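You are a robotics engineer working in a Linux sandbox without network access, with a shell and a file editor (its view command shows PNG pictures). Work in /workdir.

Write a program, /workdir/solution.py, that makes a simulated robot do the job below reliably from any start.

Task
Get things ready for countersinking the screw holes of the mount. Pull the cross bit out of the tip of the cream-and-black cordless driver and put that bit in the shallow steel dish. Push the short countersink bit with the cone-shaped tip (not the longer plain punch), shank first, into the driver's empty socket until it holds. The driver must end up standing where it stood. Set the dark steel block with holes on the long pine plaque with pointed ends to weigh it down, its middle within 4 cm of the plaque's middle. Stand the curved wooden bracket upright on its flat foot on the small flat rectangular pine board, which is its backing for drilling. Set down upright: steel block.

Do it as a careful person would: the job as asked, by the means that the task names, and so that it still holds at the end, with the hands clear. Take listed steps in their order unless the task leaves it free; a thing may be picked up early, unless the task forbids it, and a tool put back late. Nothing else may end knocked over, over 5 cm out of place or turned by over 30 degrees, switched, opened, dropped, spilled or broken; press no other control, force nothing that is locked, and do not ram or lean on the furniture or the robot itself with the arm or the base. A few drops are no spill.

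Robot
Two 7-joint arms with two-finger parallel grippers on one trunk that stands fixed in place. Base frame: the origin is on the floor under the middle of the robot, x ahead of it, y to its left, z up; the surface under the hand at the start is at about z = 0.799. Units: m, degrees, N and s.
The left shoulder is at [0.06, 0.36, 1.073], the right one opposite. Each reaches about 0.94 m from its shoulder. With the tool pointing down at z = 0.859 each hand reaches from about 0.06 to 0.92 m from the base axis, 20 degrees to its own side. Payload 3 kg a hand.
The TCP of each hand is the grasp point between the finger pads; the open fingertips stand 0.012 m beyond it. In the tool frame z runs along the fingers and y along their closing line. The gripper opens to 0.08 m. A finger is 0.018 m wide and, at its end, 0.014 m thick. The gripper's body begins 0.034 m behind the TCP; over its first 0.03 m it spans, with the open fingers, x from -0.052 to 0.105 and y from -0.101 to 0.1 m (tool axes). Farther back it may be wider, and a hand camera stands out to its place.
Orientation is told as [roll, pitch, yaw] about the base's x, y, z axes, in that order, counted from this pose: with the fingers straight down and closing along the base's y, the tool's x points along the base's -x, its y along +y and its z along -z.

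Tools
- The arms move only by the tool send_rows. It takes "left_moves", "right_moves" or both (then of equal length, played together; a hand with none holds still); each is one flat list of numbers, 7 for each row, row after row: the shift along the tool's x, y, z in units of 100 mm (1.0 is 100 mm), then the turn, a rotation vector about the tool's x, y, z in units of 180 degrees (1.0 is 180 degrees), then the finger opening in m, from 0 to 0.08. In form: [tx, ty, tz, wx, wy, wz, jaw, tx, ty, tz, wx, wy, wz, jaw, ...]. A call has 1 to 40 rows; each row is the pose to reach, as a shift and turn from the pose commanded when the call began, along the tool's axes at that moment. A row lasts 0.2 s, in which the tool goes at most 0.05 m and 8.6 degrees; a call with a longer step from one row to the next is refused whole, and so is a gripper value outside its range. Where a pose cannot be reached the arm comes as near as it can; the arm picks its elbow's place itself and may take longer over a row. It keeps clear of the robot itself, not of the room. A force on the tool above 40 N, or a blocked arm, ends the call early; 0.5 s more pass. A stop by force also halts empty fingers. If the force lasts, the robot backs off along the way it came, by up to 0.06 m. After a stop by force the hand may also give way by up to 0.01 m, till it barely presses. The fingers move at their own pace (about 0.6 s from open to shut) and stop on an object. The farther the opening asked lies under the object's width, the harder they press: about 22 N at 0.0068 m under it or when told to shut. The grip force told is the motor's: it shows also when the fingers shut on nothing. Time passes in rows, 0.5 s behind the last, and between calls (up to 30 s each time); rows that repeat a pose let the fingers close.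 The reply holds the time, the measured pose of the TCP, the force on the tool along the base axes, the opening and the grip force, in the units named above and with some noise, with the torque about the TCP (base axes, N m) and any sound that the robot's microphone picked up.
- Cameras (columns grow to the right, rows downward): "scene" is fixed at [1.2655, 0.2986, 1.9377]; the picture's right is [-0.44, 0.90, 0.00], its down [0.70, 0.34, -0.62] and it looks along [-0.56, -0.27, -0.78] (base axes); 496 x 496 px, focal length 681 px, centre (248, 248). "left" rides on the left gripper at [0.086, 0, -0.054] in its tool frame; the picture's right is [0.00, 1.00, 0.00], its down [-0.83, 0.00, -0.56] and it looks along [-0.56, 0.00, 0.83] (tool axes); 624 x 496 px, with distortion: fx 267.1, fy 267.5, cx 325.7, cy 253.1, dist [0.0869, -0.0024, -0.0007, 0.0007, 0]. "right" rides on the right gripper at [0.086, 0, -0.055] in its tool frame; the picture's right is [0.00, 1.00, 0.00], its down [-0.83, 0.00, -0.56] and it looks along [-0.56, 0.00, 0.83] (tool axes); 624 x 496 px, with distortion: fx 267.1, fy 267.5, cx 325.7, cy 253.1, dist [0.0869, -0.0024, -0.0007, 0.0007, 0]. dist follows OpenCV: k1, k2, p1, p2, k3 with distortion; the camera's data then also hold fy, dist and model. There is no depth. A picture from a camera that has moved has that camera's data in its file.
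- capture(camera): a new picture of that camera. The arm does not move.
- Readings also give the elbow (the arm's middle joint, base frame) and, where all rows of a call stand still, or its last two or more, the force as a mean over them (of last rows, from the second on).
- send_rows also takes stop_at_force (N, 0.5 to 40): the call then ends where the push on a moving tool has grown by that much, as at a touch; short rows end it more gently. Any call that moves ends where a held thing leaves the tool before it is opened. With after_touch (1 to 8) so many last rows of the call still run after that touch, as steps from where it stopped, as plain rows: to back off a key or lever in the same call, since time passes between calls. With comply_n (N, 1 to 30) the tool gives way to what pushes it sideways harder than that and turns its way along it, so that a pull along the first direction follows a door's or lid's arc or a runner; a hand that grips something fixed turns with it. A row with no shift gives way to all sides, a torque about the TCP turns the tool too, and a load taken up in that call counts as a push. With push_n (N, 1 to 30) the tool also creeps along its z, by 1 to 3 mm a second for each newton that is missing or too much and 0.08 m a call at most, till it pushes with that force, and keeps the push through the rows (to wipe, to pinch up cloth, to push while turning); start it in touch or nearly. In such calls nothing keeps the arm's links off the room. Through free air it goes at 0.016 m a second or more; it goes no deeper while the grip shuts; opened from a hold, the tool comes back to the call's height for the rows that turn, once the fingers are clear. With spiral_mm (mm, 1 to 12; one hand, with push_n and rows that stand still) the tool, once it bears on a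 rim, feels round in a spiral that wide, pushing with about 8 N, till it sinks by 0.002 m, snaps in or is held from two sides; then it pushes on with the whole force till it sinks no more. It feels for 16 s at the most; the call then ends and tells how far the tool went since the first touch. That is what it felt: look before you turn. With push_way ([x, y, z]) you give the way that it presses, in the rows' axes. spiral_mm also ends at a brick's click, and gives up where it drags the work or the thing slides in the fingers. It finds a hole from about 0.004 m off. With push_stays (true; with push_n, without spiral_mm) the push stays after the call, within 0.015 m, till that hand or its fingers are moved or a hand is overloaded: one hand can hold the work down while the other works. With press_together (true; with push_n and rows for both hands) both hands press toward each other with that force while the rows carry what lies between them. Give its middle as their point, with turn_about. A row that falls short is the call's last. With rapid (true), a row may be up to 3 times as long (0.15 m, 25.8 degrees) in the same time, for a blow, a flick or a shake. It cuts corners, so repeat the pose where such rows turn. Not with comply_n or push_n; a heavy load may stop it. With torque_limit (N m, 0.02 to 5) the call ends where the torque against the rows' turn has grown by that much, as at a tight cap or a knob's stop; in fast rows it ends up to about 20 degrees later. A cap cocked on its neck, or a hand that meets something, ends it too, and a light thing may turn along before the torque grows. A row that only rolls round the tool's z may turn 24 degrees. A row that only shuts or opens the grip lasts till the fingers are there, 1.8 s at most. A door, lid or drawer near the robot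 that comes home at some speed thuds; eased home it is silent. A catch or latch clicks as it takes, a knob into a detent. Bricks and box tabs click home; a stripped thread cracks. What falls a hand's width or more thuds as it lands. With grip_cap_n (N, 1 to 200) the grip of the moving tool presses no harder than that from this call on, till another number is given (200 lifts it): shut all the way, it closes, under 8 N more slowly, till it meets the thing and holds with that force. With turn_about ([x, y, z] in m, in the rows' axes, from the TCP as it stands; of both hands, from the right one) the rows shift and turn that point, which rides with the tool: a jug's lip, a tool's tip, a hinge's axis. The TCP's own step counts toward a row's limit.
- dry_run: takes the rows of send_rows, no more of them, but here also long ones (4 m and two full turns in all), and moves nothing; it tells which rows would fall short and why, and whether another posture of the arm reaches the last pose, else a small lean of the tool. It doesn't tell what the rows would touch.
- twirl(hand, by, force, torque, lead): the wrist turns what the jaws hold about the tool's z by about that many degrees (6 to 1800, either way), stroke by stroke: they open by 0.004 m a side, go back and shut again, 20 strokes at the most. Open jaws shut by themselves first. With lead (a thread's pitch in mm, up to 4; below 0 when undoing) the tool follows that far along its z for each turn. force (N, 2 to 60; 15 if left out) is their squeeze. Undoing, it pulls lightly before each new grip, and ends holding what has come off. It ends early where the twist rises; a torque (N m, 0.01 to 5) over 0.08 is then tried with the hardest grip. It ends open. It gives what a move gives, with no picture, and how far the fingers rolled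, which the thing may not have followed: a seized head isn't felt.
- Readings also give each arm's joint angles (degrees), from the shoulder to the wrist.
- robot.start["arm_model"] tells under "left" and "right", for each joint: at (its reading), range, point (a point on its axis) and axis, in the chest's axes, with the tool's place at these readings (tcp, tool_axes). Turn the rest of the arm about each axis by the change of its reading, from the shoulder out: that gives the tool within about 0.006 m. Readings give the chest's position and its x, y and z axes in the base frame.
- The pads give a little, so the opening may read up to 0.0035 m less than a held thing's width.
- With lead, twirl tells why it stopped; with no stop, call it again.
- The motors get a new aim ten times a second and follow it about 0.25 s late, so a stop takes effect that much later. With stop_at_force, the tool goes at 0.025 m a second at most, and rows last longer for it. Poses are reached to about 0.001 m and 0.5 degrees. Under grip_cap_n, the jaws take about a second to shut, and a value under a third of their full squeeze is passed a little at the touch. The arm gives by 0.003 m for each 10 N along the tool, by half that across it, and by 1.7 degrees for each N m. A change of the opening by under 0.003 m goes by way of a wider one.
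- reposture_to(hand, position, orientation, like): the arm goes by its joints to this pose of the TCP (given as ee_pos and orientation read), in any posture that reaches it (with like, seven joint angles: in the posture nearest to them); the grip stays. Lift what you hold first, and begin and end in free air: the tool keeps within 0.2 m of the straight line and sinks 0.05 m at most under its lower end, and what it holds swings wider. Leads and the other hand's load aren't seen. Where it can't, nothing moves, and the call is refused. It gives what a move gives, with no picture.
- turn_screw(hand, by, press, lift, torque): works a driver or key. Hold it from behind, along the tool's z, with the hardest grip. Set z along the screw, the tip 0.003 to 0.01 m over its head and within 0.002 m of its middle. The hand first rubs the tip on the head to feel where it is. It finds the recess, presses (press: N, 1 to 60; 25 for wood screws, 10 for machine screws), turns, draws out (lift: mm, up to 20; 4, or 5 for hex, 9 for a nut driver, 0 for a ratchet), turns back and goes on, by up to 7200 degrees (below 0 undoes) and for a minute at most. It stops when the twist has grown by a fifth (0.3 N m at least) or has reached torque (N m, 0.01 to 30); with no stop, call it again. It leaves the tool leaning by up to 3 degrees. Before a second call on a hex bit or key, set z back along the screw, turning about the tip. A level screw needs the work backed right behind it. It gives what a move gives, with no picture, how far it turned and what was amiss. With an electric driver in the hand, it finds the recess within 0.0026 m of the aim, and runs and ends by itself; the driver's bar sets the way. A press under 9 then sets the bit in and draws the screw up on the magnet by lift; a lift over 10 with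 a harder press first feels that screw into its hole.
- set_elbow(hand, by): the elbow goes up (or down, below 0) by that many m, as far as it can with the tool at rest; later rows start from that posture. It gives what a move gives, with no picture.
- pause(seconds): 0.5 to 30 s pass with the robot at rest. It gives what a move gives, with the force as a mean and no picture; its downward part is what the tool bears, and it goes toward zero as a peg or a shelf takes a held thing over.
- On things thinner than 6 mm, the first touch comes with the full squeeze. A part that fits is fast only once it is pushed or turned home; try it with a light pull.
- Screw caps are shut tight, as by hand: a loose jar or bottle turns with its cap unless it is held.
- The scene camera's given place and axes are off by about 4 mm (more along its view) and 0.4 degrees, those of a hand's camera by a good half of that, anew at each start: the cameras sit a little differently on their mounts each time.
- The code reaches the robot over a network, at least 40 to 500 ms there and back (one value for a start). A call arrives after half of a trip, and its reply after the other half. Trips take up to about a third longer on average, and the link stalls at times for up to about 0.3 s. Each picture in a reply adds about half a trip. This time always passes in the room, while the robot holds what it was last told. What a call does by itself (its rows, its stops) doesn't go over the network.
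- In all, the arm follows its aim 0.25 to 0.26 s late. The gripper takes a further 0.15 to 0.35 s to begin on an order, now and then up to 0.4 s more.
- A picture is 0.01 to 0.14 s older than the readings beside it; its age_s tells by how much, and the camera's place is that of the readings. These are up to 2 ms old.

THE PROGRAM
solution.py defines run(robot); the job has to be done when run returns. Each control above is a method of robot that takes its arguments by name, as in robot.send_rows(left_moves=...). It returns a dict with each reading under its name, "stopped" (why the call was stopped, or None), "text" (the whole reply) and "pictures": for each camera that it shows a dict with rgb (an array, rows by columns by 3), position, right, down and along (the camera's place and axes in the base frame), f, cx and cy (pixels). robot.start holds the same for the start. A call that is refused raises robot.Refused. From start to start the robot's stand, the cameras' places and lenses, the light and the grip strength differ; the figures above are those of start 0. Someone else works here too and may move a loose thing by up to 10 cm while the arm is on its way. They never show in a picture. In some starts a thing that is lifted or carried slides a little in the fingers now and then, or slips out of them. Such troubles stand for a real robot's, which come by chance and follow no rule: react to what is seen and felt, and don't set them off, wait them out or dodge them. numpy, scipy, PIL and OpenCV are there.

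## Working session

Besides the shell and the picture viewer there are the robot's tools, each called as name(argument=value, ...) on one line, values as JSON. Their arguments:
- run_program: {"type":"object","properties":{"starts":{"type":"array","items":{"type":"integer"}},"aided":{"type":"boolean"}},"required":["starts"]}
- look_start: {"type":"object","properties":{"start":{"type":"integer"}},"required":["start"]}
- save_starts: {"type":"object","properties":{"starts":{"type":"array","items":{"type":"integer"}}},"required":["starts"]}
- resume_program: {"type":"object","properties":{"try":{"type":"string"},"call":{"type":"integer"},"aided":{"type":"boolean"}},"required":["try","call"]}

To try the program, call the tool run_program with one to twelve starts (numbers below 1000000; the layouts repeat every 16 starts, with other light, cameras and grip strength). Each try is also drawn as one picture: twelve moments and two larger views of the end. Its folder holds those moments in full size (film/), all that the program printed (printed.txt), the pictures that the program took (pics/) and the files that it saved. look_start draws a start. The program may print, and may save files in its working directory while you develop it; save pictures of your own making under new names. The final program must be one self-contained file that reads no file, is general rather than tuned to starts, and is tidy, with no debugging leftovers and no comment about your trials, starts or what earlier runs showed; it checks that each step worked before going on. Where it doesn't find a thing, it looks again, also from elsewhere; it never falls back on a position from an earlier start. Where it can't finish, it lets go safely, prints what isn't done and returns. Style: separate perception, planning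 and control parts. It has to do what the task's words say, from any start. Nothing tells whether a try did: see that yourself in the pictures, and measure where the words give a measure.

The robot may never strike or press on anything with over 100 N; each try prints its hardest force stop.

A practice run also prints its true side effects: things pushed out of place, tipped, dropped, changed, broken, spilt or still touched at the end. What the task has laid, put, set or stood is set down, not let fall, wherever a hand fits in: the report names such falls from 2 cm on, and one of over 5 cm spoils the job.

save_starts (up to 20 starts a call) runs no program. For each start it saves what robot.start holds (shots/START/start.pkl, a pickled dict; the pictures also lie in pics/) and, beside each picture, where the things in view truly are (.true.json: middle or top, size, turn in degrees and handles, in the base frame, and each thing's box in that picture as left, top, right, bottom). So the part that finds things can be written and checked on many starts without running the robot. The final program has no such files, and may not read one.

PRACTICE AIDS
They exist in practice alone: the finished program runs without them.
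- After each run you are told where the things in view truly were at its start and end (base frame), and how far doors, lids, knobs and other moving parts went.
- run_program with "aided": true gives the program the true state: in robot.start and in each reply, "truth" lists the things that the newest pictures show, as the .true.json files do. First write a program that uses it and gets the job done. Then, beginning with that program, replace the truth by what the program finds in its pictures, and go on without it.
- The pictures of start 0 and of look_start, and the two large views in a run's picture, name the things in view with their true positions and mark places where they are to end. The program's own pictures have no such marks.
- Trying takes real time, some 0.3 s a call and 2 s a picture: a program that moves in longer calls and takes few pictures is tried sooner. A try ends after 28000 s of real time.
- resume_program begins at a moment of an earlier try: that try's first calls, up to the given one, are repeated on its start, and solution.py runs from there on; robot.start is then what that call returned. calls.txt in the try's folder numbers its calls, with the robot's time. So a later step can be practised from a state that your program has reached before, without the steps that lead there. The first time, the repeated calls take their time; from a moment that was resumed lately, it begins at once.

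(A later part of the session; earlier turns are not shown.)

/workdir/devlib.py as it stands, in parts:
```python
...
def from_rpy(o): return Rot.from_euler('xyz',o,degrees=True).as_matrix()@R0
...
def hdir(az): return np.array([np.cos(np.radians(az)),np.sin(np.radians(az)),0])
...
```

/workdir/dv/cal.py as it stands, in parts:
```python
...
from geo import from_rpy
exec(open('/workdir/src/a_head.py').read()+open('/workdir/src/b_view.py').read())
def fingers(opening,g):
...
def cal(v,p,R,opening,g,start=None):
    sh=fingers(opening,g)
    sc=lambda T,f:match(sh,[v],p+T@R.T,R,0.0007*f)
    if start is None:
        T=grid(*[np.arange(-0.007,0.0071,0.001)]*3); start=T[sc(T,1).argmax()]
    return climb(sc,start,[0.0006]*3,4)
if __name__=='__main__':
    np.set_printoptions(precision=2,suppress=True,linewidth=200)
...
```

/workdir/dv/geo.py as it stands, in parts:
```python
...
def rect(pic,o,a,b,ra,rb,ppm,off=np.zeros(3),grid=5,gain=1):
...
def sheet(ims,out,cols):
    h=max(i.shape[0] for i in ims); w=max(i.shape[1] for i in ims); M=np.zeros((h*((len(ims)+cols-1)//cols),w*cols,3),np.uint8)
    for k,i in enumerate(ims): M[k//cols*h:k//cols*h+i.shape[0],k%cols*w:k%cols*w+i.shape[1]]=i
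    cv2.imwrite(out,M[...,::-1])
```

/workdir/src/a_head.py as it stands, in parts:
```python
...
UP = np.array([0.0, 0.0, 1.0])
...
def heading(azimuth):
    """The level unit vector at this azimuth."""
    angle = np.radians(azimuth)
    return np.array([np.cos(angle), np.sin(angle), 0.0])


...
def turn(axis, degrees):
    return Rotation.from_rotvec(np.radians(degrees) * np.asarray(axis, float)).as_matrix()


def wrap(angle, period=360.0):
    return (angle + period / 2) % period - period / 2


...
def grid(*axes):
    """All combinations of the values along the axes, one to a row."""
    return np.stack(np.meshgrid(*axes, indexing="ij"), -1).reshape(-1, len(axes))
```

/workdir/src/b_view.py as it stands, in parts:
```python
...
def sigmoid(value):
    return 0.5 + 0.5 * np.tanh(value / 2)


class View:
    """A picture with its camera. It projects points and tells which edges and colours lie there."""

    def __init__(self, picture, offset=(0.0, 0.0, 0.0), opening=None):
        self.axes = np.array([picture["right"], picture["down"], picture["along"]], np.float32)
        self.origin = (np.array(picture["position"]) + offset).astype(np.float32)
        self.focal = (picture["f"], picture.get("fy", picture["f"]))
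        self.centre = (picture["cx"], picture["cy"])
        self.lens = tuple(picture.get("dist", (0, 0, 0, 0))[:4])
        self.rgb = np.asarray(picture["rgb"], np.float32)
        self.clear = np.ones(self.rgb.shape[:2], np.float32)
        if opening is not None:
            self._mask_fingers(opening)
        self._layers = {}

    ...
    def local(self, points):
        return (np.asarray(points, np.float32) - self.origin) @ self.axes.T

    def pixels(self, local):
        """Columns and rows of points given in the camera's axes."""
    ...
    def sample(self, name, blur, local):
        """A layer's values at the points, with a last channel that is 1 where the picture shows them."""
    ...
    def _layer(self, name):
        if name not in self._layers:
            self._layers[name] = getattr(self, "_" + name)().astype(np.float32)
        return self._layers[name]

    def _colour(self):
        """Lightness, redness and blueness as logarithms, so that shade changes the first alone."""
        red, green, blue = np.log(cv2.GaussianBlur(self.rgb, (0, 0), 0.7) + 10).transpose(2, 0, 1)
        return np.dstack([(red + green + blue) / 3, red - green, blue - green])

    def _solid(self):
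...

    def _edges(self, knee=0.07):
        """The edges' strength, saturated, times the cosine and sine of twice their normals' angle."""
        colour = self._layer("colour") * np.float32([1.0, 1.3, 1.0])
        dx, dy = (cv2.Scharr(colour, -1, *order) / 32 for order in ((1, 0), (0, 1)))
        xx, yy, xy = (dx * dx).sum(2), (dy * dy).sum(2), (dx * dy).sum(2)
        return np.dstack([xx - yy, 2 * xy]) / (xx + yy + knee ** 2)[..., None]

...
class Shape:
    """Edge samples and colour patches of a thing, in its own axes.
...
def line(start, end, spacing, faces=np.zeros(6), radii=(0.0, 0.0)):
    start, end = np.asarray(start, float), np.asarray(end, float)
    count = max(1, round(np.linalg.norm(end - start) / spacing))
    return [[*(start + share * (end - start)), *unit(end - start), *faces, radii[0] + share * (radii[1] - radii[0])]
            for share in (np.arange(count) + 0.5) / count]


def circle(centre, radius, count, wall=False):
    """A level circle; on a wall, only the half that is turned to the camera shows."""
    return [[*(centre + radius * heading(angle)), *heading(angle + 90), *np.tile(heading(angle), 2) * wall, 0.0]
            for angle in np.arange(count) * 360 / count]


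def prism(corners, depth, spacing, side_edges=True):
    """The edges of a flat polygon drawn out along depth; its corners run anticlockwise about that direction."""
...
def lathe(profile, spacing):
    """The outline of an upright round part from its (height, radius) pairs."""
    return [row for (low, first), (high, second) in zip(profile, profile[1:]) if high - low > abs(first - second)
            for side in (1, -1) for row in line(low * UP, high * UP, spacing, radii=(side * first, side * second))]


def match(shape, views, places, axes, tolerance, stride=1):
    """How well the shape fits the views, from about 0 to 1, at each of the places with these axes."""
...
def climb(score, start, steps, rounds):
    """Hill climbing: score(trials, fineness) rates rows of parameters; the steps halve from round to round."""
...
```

run_program(starts=[2], aided=true)

```text
start 2: the program ran to its end; ended at 28 s after 36 calls; force stops 0; side effects: none; picture: runs/016_start2/film.png
truly, at the start (base frame, m): driver socket middle [0.65, -0.17, 1.0], turned to 0.0 degrees (shut 0.0, open 360.0); steel dish top [0.62, -0.33, 0.801], turned -90.0 degrees; countersink bit middle [0.672, 0.058, 0.805], turned 101.0 degrees; steel setup block middle [0.602, 0.218, 0.827], turned -55.0 degrees; pine plaque middle [0.538, 0.049, 0.811], turned -90.0 degrees; wooden bracket middle [0.683, 0.217, 0.838], turned 11.0 degrees; pine blank middle [0.4, 0.15, 0.812], turned -90.0 degrees; cross bit middle [0.65, -0.17, 1.021], turned -90.0 degrees; driver forward button middle [0.65, -0.193, 0.954], slid to -0.0 (shut 0.0, open 0.003); driver reverse button middle [0.65, -0.193, 0.934], slid to -0.0 (shut 0.0, open 0.003); cordless driver middle [0.65, -0.17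, 0.894], turned -90.0 degrees; blue screwdriver middle [0.414, -0.282, 0.815], turned 26.0 degrees; steel dish middle [0.62, -0.33, 0.807], turned -90.0 degrees; centre punch middle [0.458, -0.072, 0.806], turned 42.0 degrees; sanding block middle [0.55, -0.48, 0.814], turned -20.0 degrees; slotted pine stand middle [0.853, 0.235, 0.843], turned -90.0 degrees
truly, at the end (base frame, m): driver socket middle [0.65, -0.17, 1.0], turned to 0.0 degrees (shut 0.0, open 360.0); steel dish top [0.62, -0.33, 0.801], turned -90.0 degrees; countersink bit middle [0.672, 0.058, 0.805], turned 101.0 degrees; steel setup block middle [0.602, 0.218, 0.827], turned -55.0 degrees; pine plaque middle [0.538, 0.049, 0.811], turned -90.0 degrees; wooden bracket middle [0.683, 0.217, 0.838], turned 11.0 degrees; pine blank middle [0.4, 0.15, 0.812], turned -90.0 degrees; cross bit middle [0.65, -0.17, 1.021], turned -90.0 degrees; driver forward button middle [0.65, -0.193, 0.954], slid to -0.0 (shut 0.0, open 0.003); driver reverse button middle [0.65, -0.193, 0.934], slid to -0.0 (shut 0.0, open 0.003); cordless driver middle [0.65, -0.17, 0.894], turned -90.0 degrees; blue screwdriver middle [0.414, -0.282, 0.815], turned 26.0 degrees; steel dish middle [0.62, -0.33, 0.807], turned -90.0 degrees; centre punch middle [0.458, -0.072, 0.806], turned 42.0 degrees; sanding block middle [0.55, -0.48, 0.814], turned -20.0 degrees; slotted pine stand middle [0.853, 0.235, 0.843], turned -90.0 degrees
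truly, parts that move: driver socket turns from 0 (shut) to 360 (open) degrees: 0 at the start, 0 to 0 on the way, 0 at the end; driver forward button slides from 0 (shut) to 3 (open) mm: -0 at the start, -0 to -0 on the way, -0 at the end; driver reverse button slides from 0 (shut) to 3 (open) mm: -0 at the start, -0 to -0 on the way, -0 at the end
[0, 0, 0] [ 1.1 -0.1 -0. ] [ 1.1 -0.1 -0. ] [ 1.1 -0.1 -0. ] ee-aim [-0.1  0.2  0. ] [-0.1  0.2  0. ] fk-ee [0.  0.1 0.4]
[-0.01, 0, 0] [ 0.2  0.  -0.2] [ 0.9 -0.1 -0.4] [ 1.  -0.2 -0. ] ee-aim [ 0.9  0.8 -0.1] [0.2 0.9 0.1] fk-ee [ 0.2 -0.6 -0.4]
[-0.01, 0, 0] [1.2 0.  0. ] [1.  0.  0.1] [1.  0.  0.2] ee-aim [ 0.3  1.1 -0.5] [ 0.5  1.1 -0.6] fk-ee [ 0.   0.3 -0.8]
[-0.03, 0, 0] [ 1.1 -0.2 -0.2] [ 1.1 -0.2  0. ] [ 1.1 -0.2  0. ] ee-aim [ 1.6  1.1 -1.3] [ 1.6  1.1 -1.5] fk-ee [-0.2 -0.3  0.2]
[-0.05, 0, 0] [ 1.2 -0.2  0.1] [ 0.7 -0.2  0.3] [ 1.  -0.2  0. ] ee-aim [ 0.5  0.1 -1.1] [ 0.9  0.1 -1.4] fk-ee [0.1 0.3 0.1]
[0, 0.02, 0] [ 0.9 -0.2 -0.1] [ 0.9 -0.2  0. ] [ 0.9 -0.2  0. ] ee-aim [-0.8  0.1 -0.2] [-0.8  0.1 -0.3] fk-ee [0. 0. 0.]
[0, 0.05, 0] [ 1.2 -0.   0.2] [1.2 0.3 0. ] [ 1.2 -0.1  0. ] ee-aim [-0.4  0.4 -0.5] [-0.4  0.3 -0.3] fk-ee [-0.  -0.7 -0.6]
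[0, 0, -0.1] [1.4 0.  0.1] [ 1.1  0.  -0.1] [ 1.2  0.  -0.1] ee-aim [-0.9 -1.2 -0.5] [-0.6 -1.2 -0.3] fk-ee [ 0.1  0.4 -0. ]
[0.1, -0.07, 0.1] [ 1.3 -0.3 -0.7] [ 1.3 -0.2 -0.8] [1.1 0.  0.3] ee-aim [-2.3  0.3  0. ] [-2.2  0.1  0.2] fk-ee [-0.2 -0.9  0.3]
time_s: 27.9
left_ee_pos: [0.645, 0.2633, 1.199]
left_orientation: [0.0, 0.0, 0.0]
left_force: [-0.8, 0.4, 0.7]
left_mean force: [0.18, 0.03, -0.11]
left_moment: [0.04, 0.0, -0.02]
left_opening: 0.0802
left_grasp_force: 0.1
left_joint angles: [7.1, 5.6, 2.5, 92.6, -0.2, 81.8, 9.5]
left_elbow: [0.1733, 0.3433, 1.3827]
right_ee_pos: [0.5206, -0.2354, 1.1554]
right_orientation: [0.0, 0.0, 0.0]
right_force: [0.0, 1.2, 0.8]
right_mean force: [-0.12, 0.08, 0.04]
right_moment: [-0.01, 0.01, -0.01]
right_opening: 0.0802
right_grasp_force: 0.1
right_joint angles: [6.5, -15.1, 7.8, 122.5, 2.1, 72.5, 13.4]
right_elbow: [0.0558, -0.3466, 1.3994]
chest position: [0.0001, 0.0, 1.0729]
chest axes: [[1.0, 0.0, 0.0], [0.0, 1.0, 0.0], [0.0, 0.0, 1.0]]
```

```bash
cd /workdir && cat > dv/g2.py <<'E'
import sys; sys.path.insert(0,'/workdir/dv')
from cal import *
from geo import rect,sheet
G=np.array([0.0095,0.0094,0.0144,0.0090,-0.0061,0.0094,-0.008])
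d=pickle.load(open('/workdir/geo2.pkl','rb')); st=d['start']; M={}
for h in('left','right'):
    p=np.array(st[h+'_ee_pos']); R=from_rpy(st[h+'_orientation']); pic=st['pictures'][h]
    o,s=cal(View(pic),p,R,0.08,G); M[h]=R.T@(np.array(pic['position'])-p)-o
def off(k):
    p,R=d[k]['pose']; return p+R@M[d[k]['hand']]-d[k]['pic']['position']
def rc(k,*a,**kw): return rect(d[k]['pic'],*a,off=off(k),**kw)
E
python - <<'E'
import sys; sys.path.insert(0,'/workdir/dv')
from g2 import *
print(M)
X,Y=np.eye(3)[:2]
a=rc('plaque',[0.538,0.049,0.818],Y,-X,(-225,225),(-90,90),2.1,grid=10)
B=np.array([0.683,0.217,0.802])
b=rc('bracket side',B+heading(101)*0.0095,heading(11),UP,(-45,45),(-8,82),5.2,gain=1.3)
c=rc('bracket top',B+UP*0.07,heading(11),heading(101),(-45,45),(-20,20),5.2)
e=rc('bit',[0.672,0.058,0.8052],heading(106),heading(196),(-32,32),(-8,8),14,grid=2,gain=1.5)
f=rc('dish',[0.62,-0.33,0.815],X,Y,(-60,60),(-60,60),3.9)
sheet([b,f],'view/t1.png',2); sheet([a,cv2.imread('view/t1.png')[...,::-1],e,c],'view/a.png',2)
D=[0.65,-0.17,0.8]
sheet([rc('drv3',D,heading(0),UP,(-35,35),(-10,255),4,gain=1.6),rc('drv4',D,heading(-30),UP,(-35,35),(-10,255),4,gain=1.6),rc('drv5',D,heading(-30),UP,(-25,25),(150,255),10,gain=1.5),rc('drv6',D,heading(-30),UP,(-25,25),(150,220),15,grid=2,gain=1.5)],'view/b.png',4)
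E
```

```text
{'left': array([ 0.08235 ,  0.003225, -0.04945 ]), 'right': array([ 0.08485,  0.00155, -0.05375])}
```

View /workdir/view/a.png

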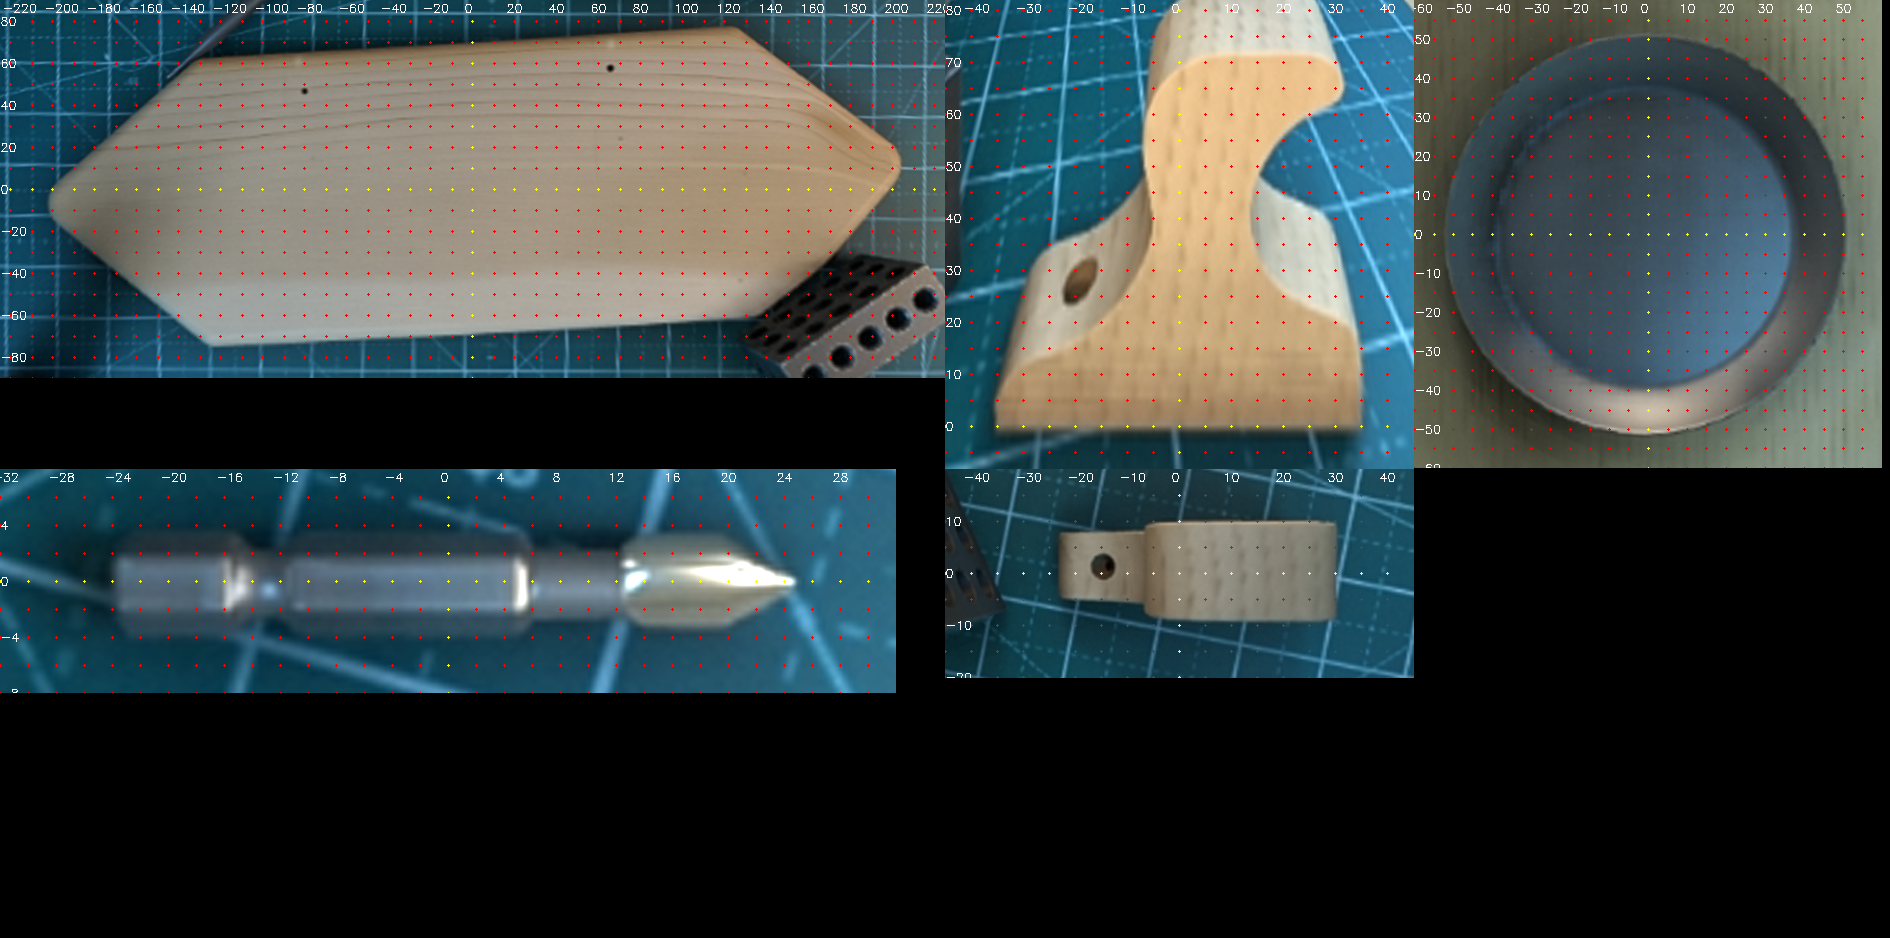

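View /workdir/view/b.png

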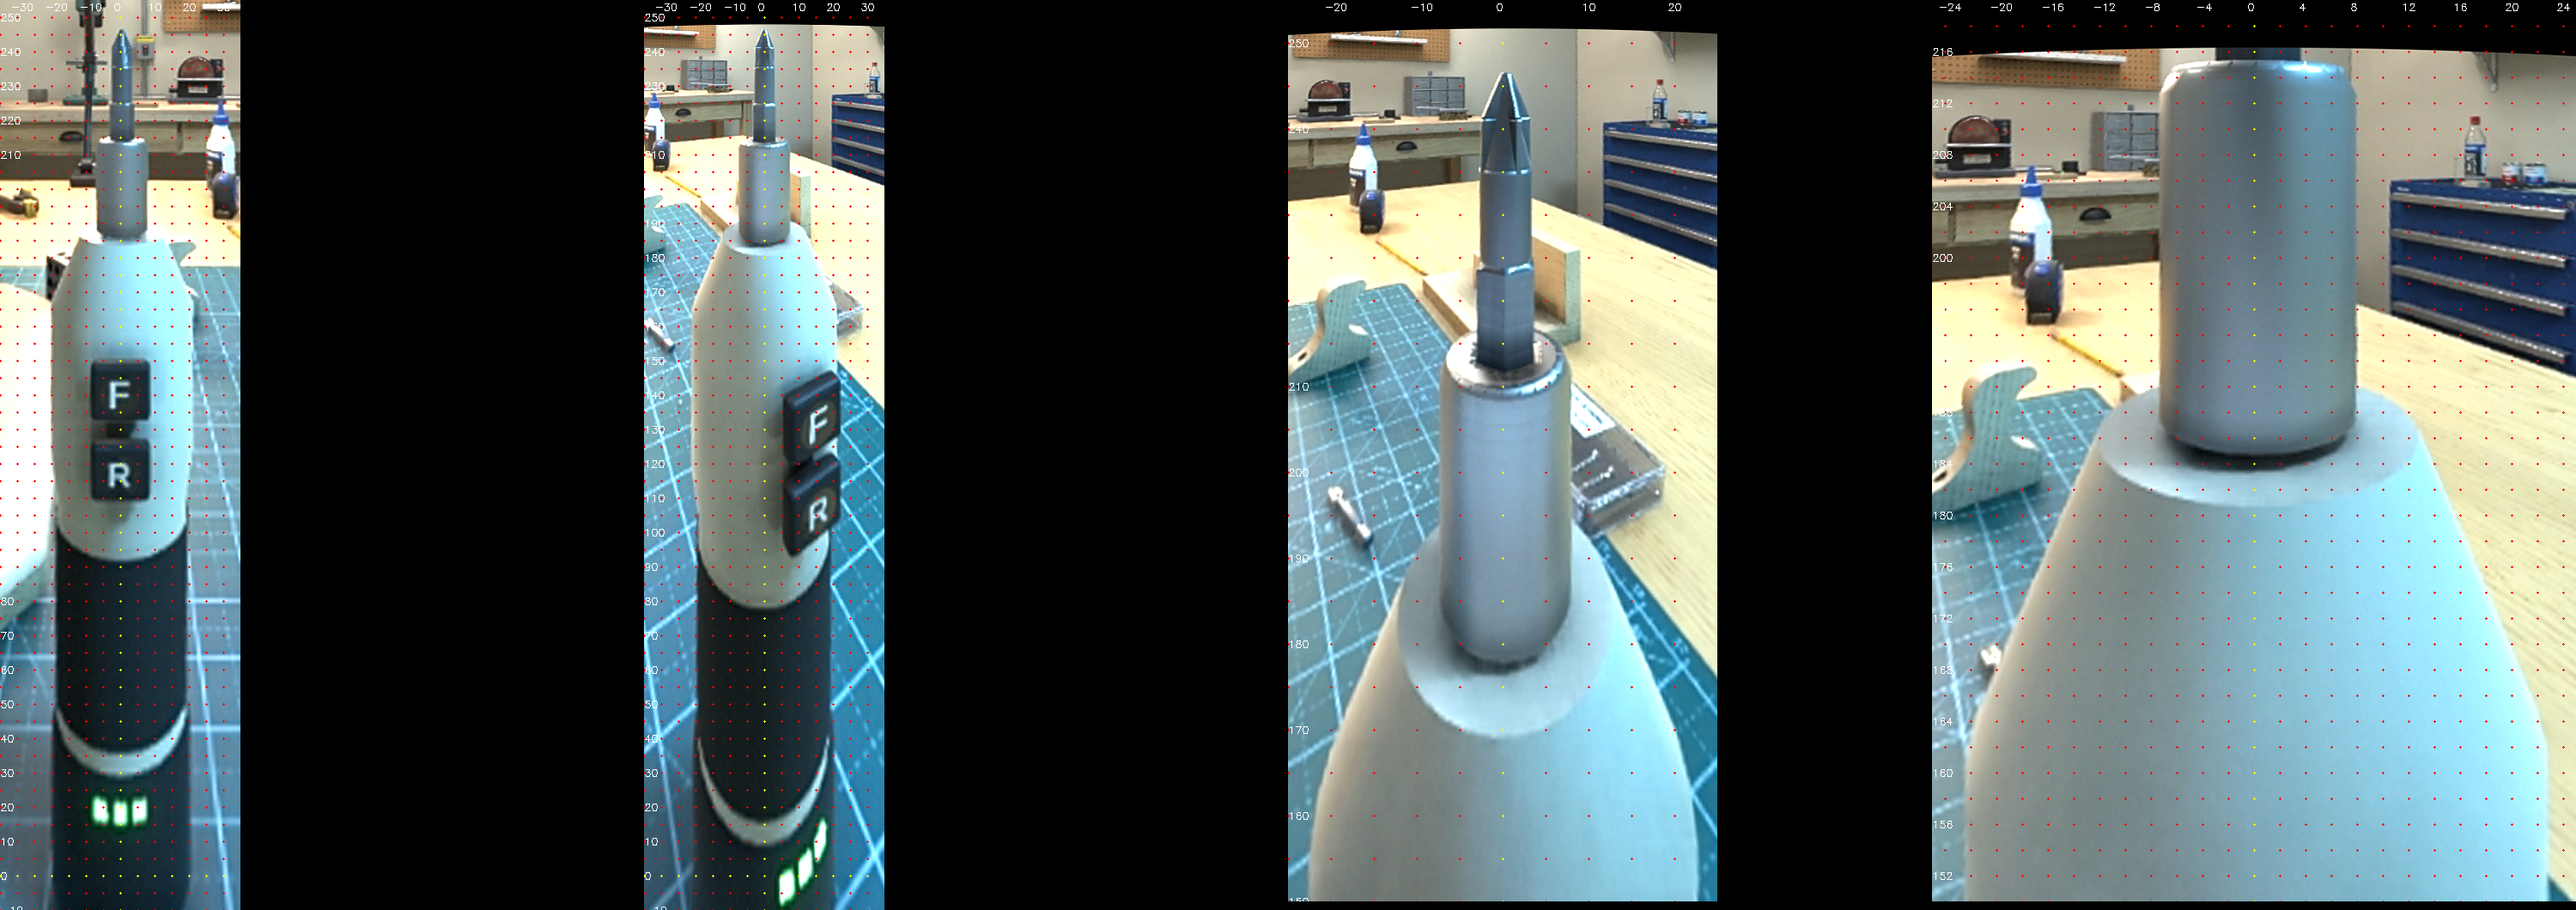

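```bash
cd /workdir && cat > dv/old.py <<'E'
import sys; sys.path.insert(0,'/workdir/dv')
import json,glob,cv2,numpy as np,pickle
def load(f):
    p=json.load(open(f[:-4]+'.json')); p['rgb']=cv2.imread(f)[...,::-1].copy(); return p
SH={0:(0,0),1:(-.05,.05),2:(-.05,0)}
def shift(s):
    t=json.load(open(f'/workdir/shots/{s%16}/pics/000_scene.true.json'))['things']
    c=[x for x in t if x['name']=='pine plaque'][0]['centre']; return np.array([round(c[0]-0.588,2),round(c[1]-0.049,2),0])
E
python - <<'E'
import sys; sys.path.insert(0,'/workdir/dv')
from old import *
from geo import *
ims=[]
for s in range(1,13):
    B=np.array([0.722,0.058,0.8052])+shift(s); got=[]
    for f in sorted(glob.glob(f'runs/012_start{s}/pics/*_left.png')):
        p=load(f); c=np.array(p['position'])
        if p['along'][2]<-0.8 and abs(p['right'][0])>0.9 and np.linalg.norm((c-B)[:2])<0.1 and len(got)<2: got.append(p)
    for p in got:
        a=rect(p,B,hdir(106),hdir(196),(-40,40),(-14,14),3.8,grid=100,gain=1.2)
        f=a.astype(float)+10; r=np.log(f[...,0]/f[...,1])
        ims+=[a,np.dstack([np.clip((r+1.2)/1.4*255,0,255).astype(np.uint8)]*3)]
sheet(ims,'view/a.png',4)
E
```

```text
(no output)
```

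View /workdir/view/a.png

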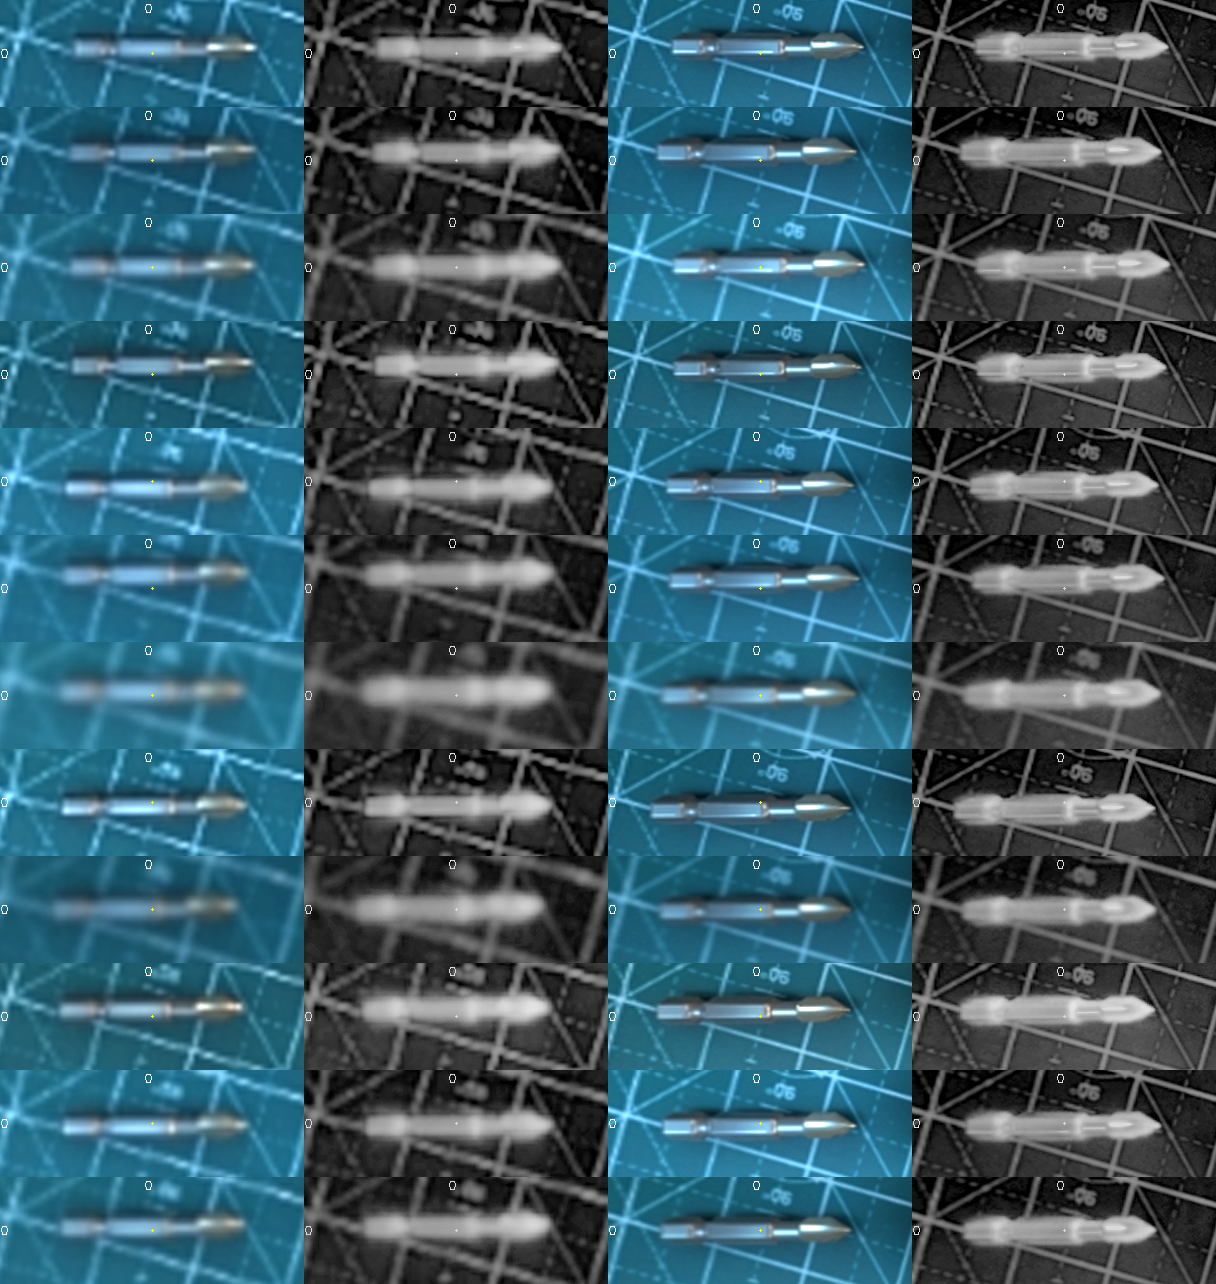

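```bash
cd /workdir && python - <<'E'
s=open('src/b_view.py').read()
s=s.replace('''    def __init__(self, picture, offset=(0.0, 0.0, 0.0), opening=None):''','''    def __init__(self, picture, origin, opening=None):''')
s=s.replace('''(np.array(picture["position"]) + offset).astype(np.float32)''','''np.array(origin, np.float32)''')
s=s.replace('''self.rgb = np.asarray(picture["rgb"], np.float32)''','''self.rgb = np.ascontiguousarray(picture["rgb"], np.uint8)''')
s=s.replace('''        """Lightness, redness and blueness as logarithms, so that shade changes the first alone."""
        red, green, blue = np.log(cv2.GaussianBlur(self.rgb, (0, 0), 0.7) + 10).transpose(2, 0, 1)
        return np.dstack([(red + green + blue) / 3, red - green, blue - green])
''','''        return log_colour(cv2.GaussianBlur(np.float32(self.rgb), (0, 0), 0.7))
''')
s=s.replace('''class View:''','''def log_colour(rgb):
    """Lightness, redness and blueness as logarithms, so that shade changes the first alone."""
    red, green, blue = np.log(np.float32(rgb) + 10).transpose(2, 0, 1)
    return np.dstack([(red + green + blue) / 3, red - green, blue - green])


class View:''')
s=s.replace('''    def _edges(self''','''    def _spot(self):
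        """Small things whose hue differs from what lies round them."""
        change = self._layer("colour") - log_colour(cv2.medianBlur(self.rgb, 41))
        return sigmoid((np.hypot(change[..., 1], change[..., 2]) - 0.22) / 0.06)

    def _plain(self):
        return 1 - self._layer("spot")

    def _edges(self''')
open('src/b_view.py','w').write(s)
E
cat > src/c_things.py <<'E'

@dataclass(eq=False)
class Kind:
    """A kind of thing: its shape, its box, the height it stands at, and how finely and strictly it is sought."""
    name: str
    shape: Shape
    size: tuple
    floor: float
    step: float
    least: float


@dataclass
class Sighting:
    """Where a thing was seen: the middle of its underside and the azimuth of its x axis."""
    kind: Kind
    place: np.ndarray
    yaw: float
    score: float

    @property
    def axes(self):
        return turn(UP, self.yaw)


def millimetres(*rows):
    return np.array(rows, float) / 1000


def plaque_shape():
    corners = millimetres((212, 0, 0), (130, 68, 0), (-130, 68, 0), (-212, 0, 0), (-130, -68, 0), (130, -68, 0))
    edges = prism(corners, 0.015 * UP, 0.012, side_edges=False)
    return Shape(np.array(edges), [("pale", grid(np.linspace(-0.15, 0.15, 5), (-0.035, 0.035), (0.019,)))], 180)


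def board_shape():
    edges = prism(grid((0.055, -0.055), (0.0375, -0.0375), (0,))[[0, 2, 3, 1]], 0.019 * UP, 0.008, side_edges=False)
    return Shape(np.array(edges), [("pale", grid((-0.045, 0, 0.045), (-0.028, 0.028), (0.019,)))], 180)


def block_shape():
    edges = prism(grid((0.038, -0.038), (0.0127, -0.0127), (0,))[[0, 2, 3, 1]], 0.051 * UP, 0.006)
    holes = grid(np.arange(-2, 3) * 0.0143, (0,), (0.051,))
    return Shape(np.array(edges), [("dark", np.r_[holes, grid((-0.03, 0, 0.03), (0,), (0.01, 0.025))])], 180)


def bracket_shape():
    profile = millimetres((-35, 0), (35, 0), (34, 19), (20, 26), (14, 37), (15, 48), (21, 57), (31, 62), (30, 71),
                          (3, 72), (-4, 66), (-7, 55), (-5, 38), (-10, 25), (-18, 17), (-33, 10))
    edges = prism(np.insert(profile, 1, 0.0094, 1), (0, -0.0188, 0), 0.006)
    inside = millimetres((-26, 0, 6), (-8, 0, 12), (26, 0, 12), (4, 0, 30), (4, 0, 50), (8, 0, 66), (22, 0, 66))
    return Shape(np.array(edges), [("solid", inside), ("pale", inside)])


def dish_shape():
    edges = circle(0.016 * UP, 0.052, 40) + circle(0.003 * UP, 0.038, 20)
    return Shape(np.array(edges), [("steel", grid((-0.018, 0.018), (-0.018, 0.018), (0.003,)))], 0)


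DRIVER_PROFILE = millimetres((3, 18.8), (103, 18.5), (123, 19.8), (140, 20.5), (164, 20.5), (185, 12))
SOCKET_PROFILE = millimetres((187, 7.5), (210.5, 7.5))


def driver_shape():
    edges = (lathe(DRIVER_PROFILE, 0.007) + lathe(SOCKET_PROFILE, 0.006) + circle(0.103 * UP, 0.0185, 16, wall=True)
             + circle(0.0 * UP, 0.0185, 16, wall=True))
    return Shape(np.array(edges), [("dark", np.outer((0.02, 0.035, 0.075, 0.09, 0.1), UP)),
                                   ("pale", np.outer((0.155, 0.165, 0.175), UP))], 0)


def bit_shape(profile):
    """A bit lying on its side, its tip towards x, from its (distance from the middle, radius) pairs."""
    outline = np.insert(np.r_[profile[::-1], profile * (1, -1)], 2, 0.0032, 1)
    edges = [row for start, end in zip(outline, outline[1:]) for row in line(start, end, 0.002)]
    reach, height = profile[-1, 0], (0.0032,)
    return Shape(np.array(edges), [("spot", grid(np.linspace(0.003 - reach, reach - 0.006, 8), (-0.001, 0.001), height)),
                                   ("plain", grid(np.linspace(-0.018, 0.018, 4), (-0.008, 0.008), height)),
                                   ("plain", grid((reach + 0.005, reach + 0.009), (-0.002, 0.002), height)),
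                                   ("plain", grid((-reach - 0.005, -reach - 0.009), (-0.002, 0.002), height))],
                 layer="edges")


COUNTERSINK_PROFILE = millimetres((-24, 3.5), (-15, 3.5), (-13, 2.4), (-11, 3.5), (5, 3.5), (6.5, 2.4), (12, 2.4),
                                  (13.5, 3.2), (20, 3.2), (24.6, 0.3))
CROSS_PROFILE = millimetres((-25, 3.5), (3, 3.5), (4, 3), (20, 3), (25, 0.8))

PLAQUE = Kind("pine plaque", plaque_shape(), (0.42, 0.136, 0.019), MAT_Z, 0.010, 0.3)
BOARD = Kind("pine board", board_shape(), (0.11, 0.075, 0.019), MAT_Z, 0.006, 0.3)
BLOCK = Kind("steel block", block_shape(), (0.076, 0.0254, 0.051), MAT_Z, 0.005, 0.3)
BRACKET = Kind("wooden bracket", bracket_shape(), (0.07, 0.0188, 0.072), MAT_Z, 0.004, 0.3)
DISH = Kind("steel dish", dish_shape(), (0.104, 0.104, 0.016), TABLE_Z, 0.005, 0.3)
DRIVER = Kind("cordless driver", driver_shape(), (0.045, 0.045, 0.245), MAT_Z, 0.004, 0.3)
COUNTERSINK = Kind("countersink bit", bit_shape(COUNTERSINK_PROFILE), (0.048, 0.007, 0.007), MAT_Z, 0.003, 0.2)
CROSS_BIT = Kind("cross bit", bit_shape(CROSS_PROFILE), (0.05, 0.007, 0.007), MAT_Z, 0.003, 0.2)
BENCH = ((0.30, 0.92), (-0.55, 0.50))


def upright(yaws):
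    return Rotation.from_euler("z", np.reshape(yaws, (-1, 1)), degrees=True).as_matrix()


def rate(kind, views, poses, floor, tolerance, stride=1):
    """The match of a thing standing at each row of x, y and yaw."""
    scores = []
    for part in np.array_split(poses, len(poses) // 6000 + 1):
        places = np.insert(part[:, :2], 2, floor, 1)
        axes = upright(part[:1, 2])[0] if np.ptp(part[:, 2]) == 0 else upright(part[:, 2])
        scores.append(match(kind.shape, views, places, axes, tolerance, stride))
    return np.concatenate(scores)


def refine(kind, views, pose, floor):
    yaw_step = np.degrees(kind.step / kind.size[0]) if kind.shape.period else 0
    best, score = climb(lambda poses, fineness: rate(kind, views, poses, floor, 0.4 * kind.step * fineness),
                        pose, (kind.step / 2, kind.step / 2, yaw_step), 4)
    return Sighting(kind, np.array([*best[:2], floor]), float(wrap(best[2])), score)


def candidates(kind, views, near=None, reach=0.13, floor=None, count=8):
    """The best fits of a thing within reach of a point, or on the whole bench, the best one first."""
    floor = kind.floor if floor is None else floor
    spans = BENCH if near is None else [(middle - reach, middle + reach) for middle in near[:2]]
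    spots = grid(*[np.arange(*span, kind.step) for span in spans])
    name, points = kind.shape.patches[0]
    middle = np.insert(spots, 2, floor + points[:, 2].mean(), 1)
    likely = [view.sample(name, 1, view.local(part)[None])[0, :, 0] for view in views
              for part in np.array_split(middle, 8)]
    spots = spots[np.concatenate(likely).reshape(len(views), -1).max(0) > 0.35]
    if not len(spots):
        return []
    turns = int(np.ceil(np.radians(kind.shape.period) * kind.size[0] / (3.2 * kind.step)))
    yaws = np.linspace(0, kind.shape.period, max(turns, 1), endpoint=False)
    poses = np.concatenate([np.insert(spots, 2, yaw, 1) for yaw in yaws])
    rough = np.concatenate([rate(kind, views, part, floor, 0.6 * kind.step, 5) for part in np.split(poses, len(yaws))])
    poses = poses[np.argsort(-rough)[:4000]]
    poses = poses[np.argsort(-rate(kind, views, poses, floor, 0.5 * kind.step))]
    found = []
    while len(poses) and len(found) < count:
        found.append(refine(kind, views, poses[0], floor))
        apart = np.linalg.norm(poses[:, :2] - poses[0, :2], axis=1) > 3 * kind.step
        poses = poses[apart | (abs(wrap(poses[:, 2] - poses[0, 2], kind.shape.period or 360)) > 45)]
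    return sorted(found, key=lambda sighting: -sighting.score)


def finger_shape(opening):
    """The edges on the two fingertips' faces towards the camera, in the tool's axes."""
    edges = []
    for side in (1, -1):
        for start, end, spacing in millimetres_lines():
            start, end = ((point + (0, opening / 2, 0)) * (1, side, 1) for point in (start, end))
            edges += line(start, end, spacing)
    return Shape(np.array(edges), layer="edges")


def camera_mount(picture, position, axes, opening):
    """Where the hand camera truly sits in the tool's axes, from where it sees the open fingers."""
    ends = millimetres((9.5, 9.4, -6.1), (9.5, 9.4, 9), (9.5, 14.4, -6.1), (9.5, 14.4, 9), (9.5, 2, 9), (9.5, 14.4, 9),
                       (9.5, 1, -6.1), (9.5, 8.4, -6.1), (9.5, 8.4, -6.1), (9.5, 17.8, -21.1), (9.5, 8.4, -6.1),
                       (-8, 8.4, -6.1)) + (0, opening / 2, 0)
    edges = [row for side in (1, -1) for start, end in (ends * (1, side, 1)).reshape(-1, 2, 3)
             for row in line(start, end, 0.0015)]
    fingers, view = Shape(np.array(edges), layer="edges"), View(picture, picture["position"])

    def score(shifts, fineness):
        return match(fingers, [view], position + shifts @ axes.T, axes, 0.0007 * fineness)

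    shifts = grid(*[np.arange(-0.008, 0.0081, 0.001)] * 3)
    shift, fit = climb(score, shifts[score(shifts, 1).argmax()], [0.0006] * 3, 4)
    return (view.origin - position) @ axes - shift * (fit > 0.45)

E
python - <<'E'
s=open('/workdir/src/c_things.py').read()
i=s.index('def finger_shape'); j=s.index('def camera_mount')
open('/workdir/src/c_things.py','w').write(s[:i]+s[j:])
E
cat > dv/t1.py <<'E'
import sys,time,pickle; sys.path.insert(0,'/workdir/dv')
from old import shift
from geo import from_rpy
exec(''.join(open(f'/workdir/src/{n}.py').read() for n in('a_head','b_view','c_things')))
TR={PLAQUE:(0.588,0.049,93),BOARD:(0.45,0.15,90),BLOCK:(0.652,0.218,-55),BRACKET:(0.733,0.217,11),DISH:(0.67,-0.33,0),DRIVER:(0.7,-0.17,0),COUNTERSINK:(0.722,0.058,106)}
def report(k,c,s):
    t=np.array(TR[k]); t[:2]+=shift(s)[:2]
    good=[x for x in c if np.linalg.norm(x.place[:2]-t[:2])<0.008 and (not k.shape.period or abs(wrap(x.yaw-t[2],180 if k is COUNTERSINK else k.shape.period))<12)]
    bad=[x for x in c if x not in good] if 0 else [x for x in c if not any(x is g for g in good) and (np.linalg.norm(x.place[:2]-t[:2])>0.015 or k is BRACKET)]
    g=good[0] if good else None
    return (f'{g.score:.2f}/{np.linalg.norm(g.place[:2]-t[:2])*1000:.1f}' if g else '  --    ')+(f' ({bad[0].score:.2f})' if bad else '       ')+('!' if bad and (not g or bad[0].score>g.score) else ' ')
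if __name__=='__main__':
  print([k.name for k in TR])
  for s in map(int,sys.argv[1:]):
    st=pickle.load(open(f'/workdir/shots/{s}/start.pkl','rb')); V=[]
    for h in('left','right'):
        p=np.array(st[h+'_ee_pos']); R=from_rpy(st[h+'_orientation']); pic=st['pictures'][h]
        V.append(View(pic,p+R@camera_mount(pic,p,R,0.08),0.08))
    out=[];T=[]
    for k in TR:
        t=time.time(); out.append(report(k,candidates(k,V),s)); T.append(round(time.time()-t,1))
    print(f'{s:2d}','|'.join(out),T,flush=True)
E
python dv/t1.py 0 1 2 3 4 5 6 7 > /tmp/o1 & python dv/t1.py 8 9 10 11 12 13 14 15 > /tmp/o2; wait; cat /tmp/o1 /tmp/o2
```

```text
['pine plaque', 'pine board', 'steel block', 'wooden bracket', 'steel dish', 'cordless driver', 'countersink bit']
 0 0.83/3.0 (0.44) |0.63/2.8 (0.48) |0.50/4.8 (0.31) |0.55/6.3 (0.51) |0.49/2.8 (0.24) |0.52/3.5 (0.15) |0.57/2.8 (0.51)  [1.3, 0.7, 0.3, 4.1, 0.1, 0.1, 1.6]
 1 0.78/2.5 (0.47) |0.75/1.1 (0.54) |0.67/0.5 (0.29) |0.62/0.9 (0.56) |0.48/1.7 (0.40) |0.59/2.8 (0.15) |0.61/0.9 (0.58)  [1.4, 0.8, 0.4, 4.6, 0.1, 0.2, 1.6]
 2 0.85/3.0 (0.51) |  --     (0.45)!|0.63/1.4 (0.30) |0.57/1.3 (0.42) |0.45/1.7 (0.35) |0.50/1.9 (0.16) |0.65/1.2 (0.48)  [1.4, 0.8, 0.3, 4.2, 0.1, 0.1, 1.3]
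 3 0.81/0.6 (0.42) |0.57/0.8 (0.48) |0.36/1.3 (0.27) |  --     (0.55)!|0.46/2.3 (0.24) |0.55/1.7 (0.11) |0.63/0.9 (0.47)  [1.1, 0.7, 0.3, 3.7, 0.1, 0.1, 1.3]
 4 0.78/3.0 (0.31) |  --     (0.41)!|0.66/1.5 (0.33) |0.55/0.8 (0.41) |0.43/1.4 (0.21) |0.41/0.9 (0.15) |0.53/2.1 (0.48)  [1.1, 0.7, 0.3, 3.7, 0.1, 0.1, 1.2]
 5 0.84/2.4 (0.45) |  --     (0.47)!|0.54/2.4 (0.26) |0.50/0.7 (0.49) |0.47/4.8 (0.37) |0.50/3.2 (0.18) |0.64/2.7 (0.50)  [1.4, 0.8, 0.3, 4.8, 0.1, 0.1, 2.0]
 6 0.78/1.1 (0.39) |  --     (0.50)!|0.64/2.0 (0.32) |0.60/3.5 (0.49) |0.61/2.6 (0.48) |0.54/1.0 (0.11) |0.53/0.9 (0.42)  [1.2, 0.7, 0.3, 3.9, 0.1, 0.1, 1.4]
 7 0.83/3.5 (0.30) |  --     (0.53)!|0.42/0.7 (0.32) |0.49/0.7 (0.43) |0.46/1.3 (0.23) |0.39/1.0 (0.17) |0.55/1.4 (0.47)  [1.3, 0.7, 0.3, 4.0, 0.1, 0.1, 1.0]
['pine plaque', 'pine board', 'steel block', 'wooden bracket', 'steel dish', 'cordless driver', 'countersink bit']
 8 0.75/1.1 (0.43) |  --     (0.55)!|0.45/1.5 (0.34) |0.62/5.8 (0.57) |0.62/1.6 (0.44) |0.46/0.4 (0.11) |0.56/1.6 (0.43)  [1.4, 0.8, 0.3, 4.1, 0.1, 0.1, 1.3]
 9 0.82/0.8 (0.42) |0.58/2.3 (0.55) |0.55/1.7 (0.35) |0.50/1.8 (0.50)!|0.61/1.3 (0.45) |0.48/0.6 (0.18) |0.53/1.4 (0.47)  [1.2, 0.8, 0.3, 3.8, 0.1, 0.1, 1.5]
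10 0.85/1.0 (0.50) |0.82/0.7 (0.53) |0.61/1.7 (0.43) |0.62/2.6 (0.58) |0.70/1.2 (0.46) |0.64/0.9 (0.21) |0.59/1.8 (0.53)  [1.4, 0.9, 0.4, 5.0, 0.1, 0.2, 1.9]
11 0.83/2.4 (0.53) |0.65/1.4 (0.48) |0.41/2.9 (0.31) |0.49/5.9 (0.54)!|0.44/4.6 (0.34) |0.55/3.3 (0.18) |0.55/1.0 (0.44)  [1.4, 0.8, 0.3, 4.5, 0.1, 0.1, 1.5]
12 0.83/2.5 (0.46) |0.84/1.4 (0.59) |0.65/2.1 (0.32) |0.61/2.6 (0.48) |0.68/2.5 (0.51) |0.56/1.5 (0.16) |0.62/0.7 (0.54)  [1.4, 0.8, 0.3, 4.6, 0.1, 0.2, 1.7]
13 0.83/1.2 (0.50) |0.85/2.2 (0.51) |0.62/3.0 (0.28) |0.62/2.0 (0.42) |0.64/1.7 (0.48) |0.62/1.1 (0.17) |0.64/1.7 (0.50)  [1.4, 1.0, 0.3, 4.8, 0.1, 0.2, 1.7]
14 0.82/4.2 (0.53) |0.85/1.7 (0.62) |0.67/1.3 (0.30) |0.59/2.5 (0.50) |0.45/2.7 (0.37) |0.60/2.2 (0.15) |0.64/0.8 (0.54)  [1.4, 0.9, 0.3, 4.8, 0.1, 0.1, 1.6]
15 0.82/2.5 (0.46) |  --     (0.49)!|0.36/2.4 (0.28) |0.58/1.6 (0.51) |0.46/4.0 (0.38) |0.47/3.1 (0.13) |0.64/1.0 (0.48)  [1.3, 0.8, 0.3, 4.1, 0.1, 0.1, 1.3]
```

```bash
cd /workdir && cat > dv/draw.py <<'E'
import numpy as np,cv2
def draw(im,view,sh,place,axes,col,z=1):
    e=sh.edges; loc=view.local(place+e[:,:3]@axes.T); A=(view.axes@axes).T; al=e[:,3:6]@A
    c=np.cross(al,loc); loc=loc+e[:,12:]*c/np.linalg.norm(c,axis=1,keepdims=True)
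    f=(((e[:,6:9]@A)*loc).sum(-1)<=0)|(((e[:,9:12]@A)*loc).sum(-1)<=0)
    u,v=view.pixels(loc[f])
    for a,b in zip(u,v): cv2.circle(im,(int((a+.5)*z),int((b+.5)*z)),1,col,-1)
E
python - <<'E'
import sys; sys.path.insert(0,'/workdir/dv')
from t1 import *
from draw import draw
from geo import sheet
ims=[]
for s in(11,14):
    st=pickle.load(open(f'/workdir/shots/{s}/start.pkl','rb')); V=[]
    for h in('left','right'):
        p=np.array(st[h+'_ee_pos']); R=from_rpy(st[h+'_orientation']); pic=st['pictures'][h]
        V.append(View(pic,p+R@camera_mount(pic,p,R,0.08),0.08))
    I=[cv2.resize(v.rgb,None,fx=1.5,fy=1.5) for v in V]
    for k,col in((BOARD,(255,0,0)),(BRACKET,(255,0,255)),(DISH,(255,255,0)),(COUNTERSINK,(0,255,0)),(BLOCK,(0,0,255))):
        for c in candidates(k,V)[:4]:
            for v,im in zip(V,I): draw(im,v,k.shape,c.place,c.axes,col,1.5)
    ims+=[i[:540] for i in I]
sheet(ims,'view/a.png',2)
E
```

```text
(no output)
```

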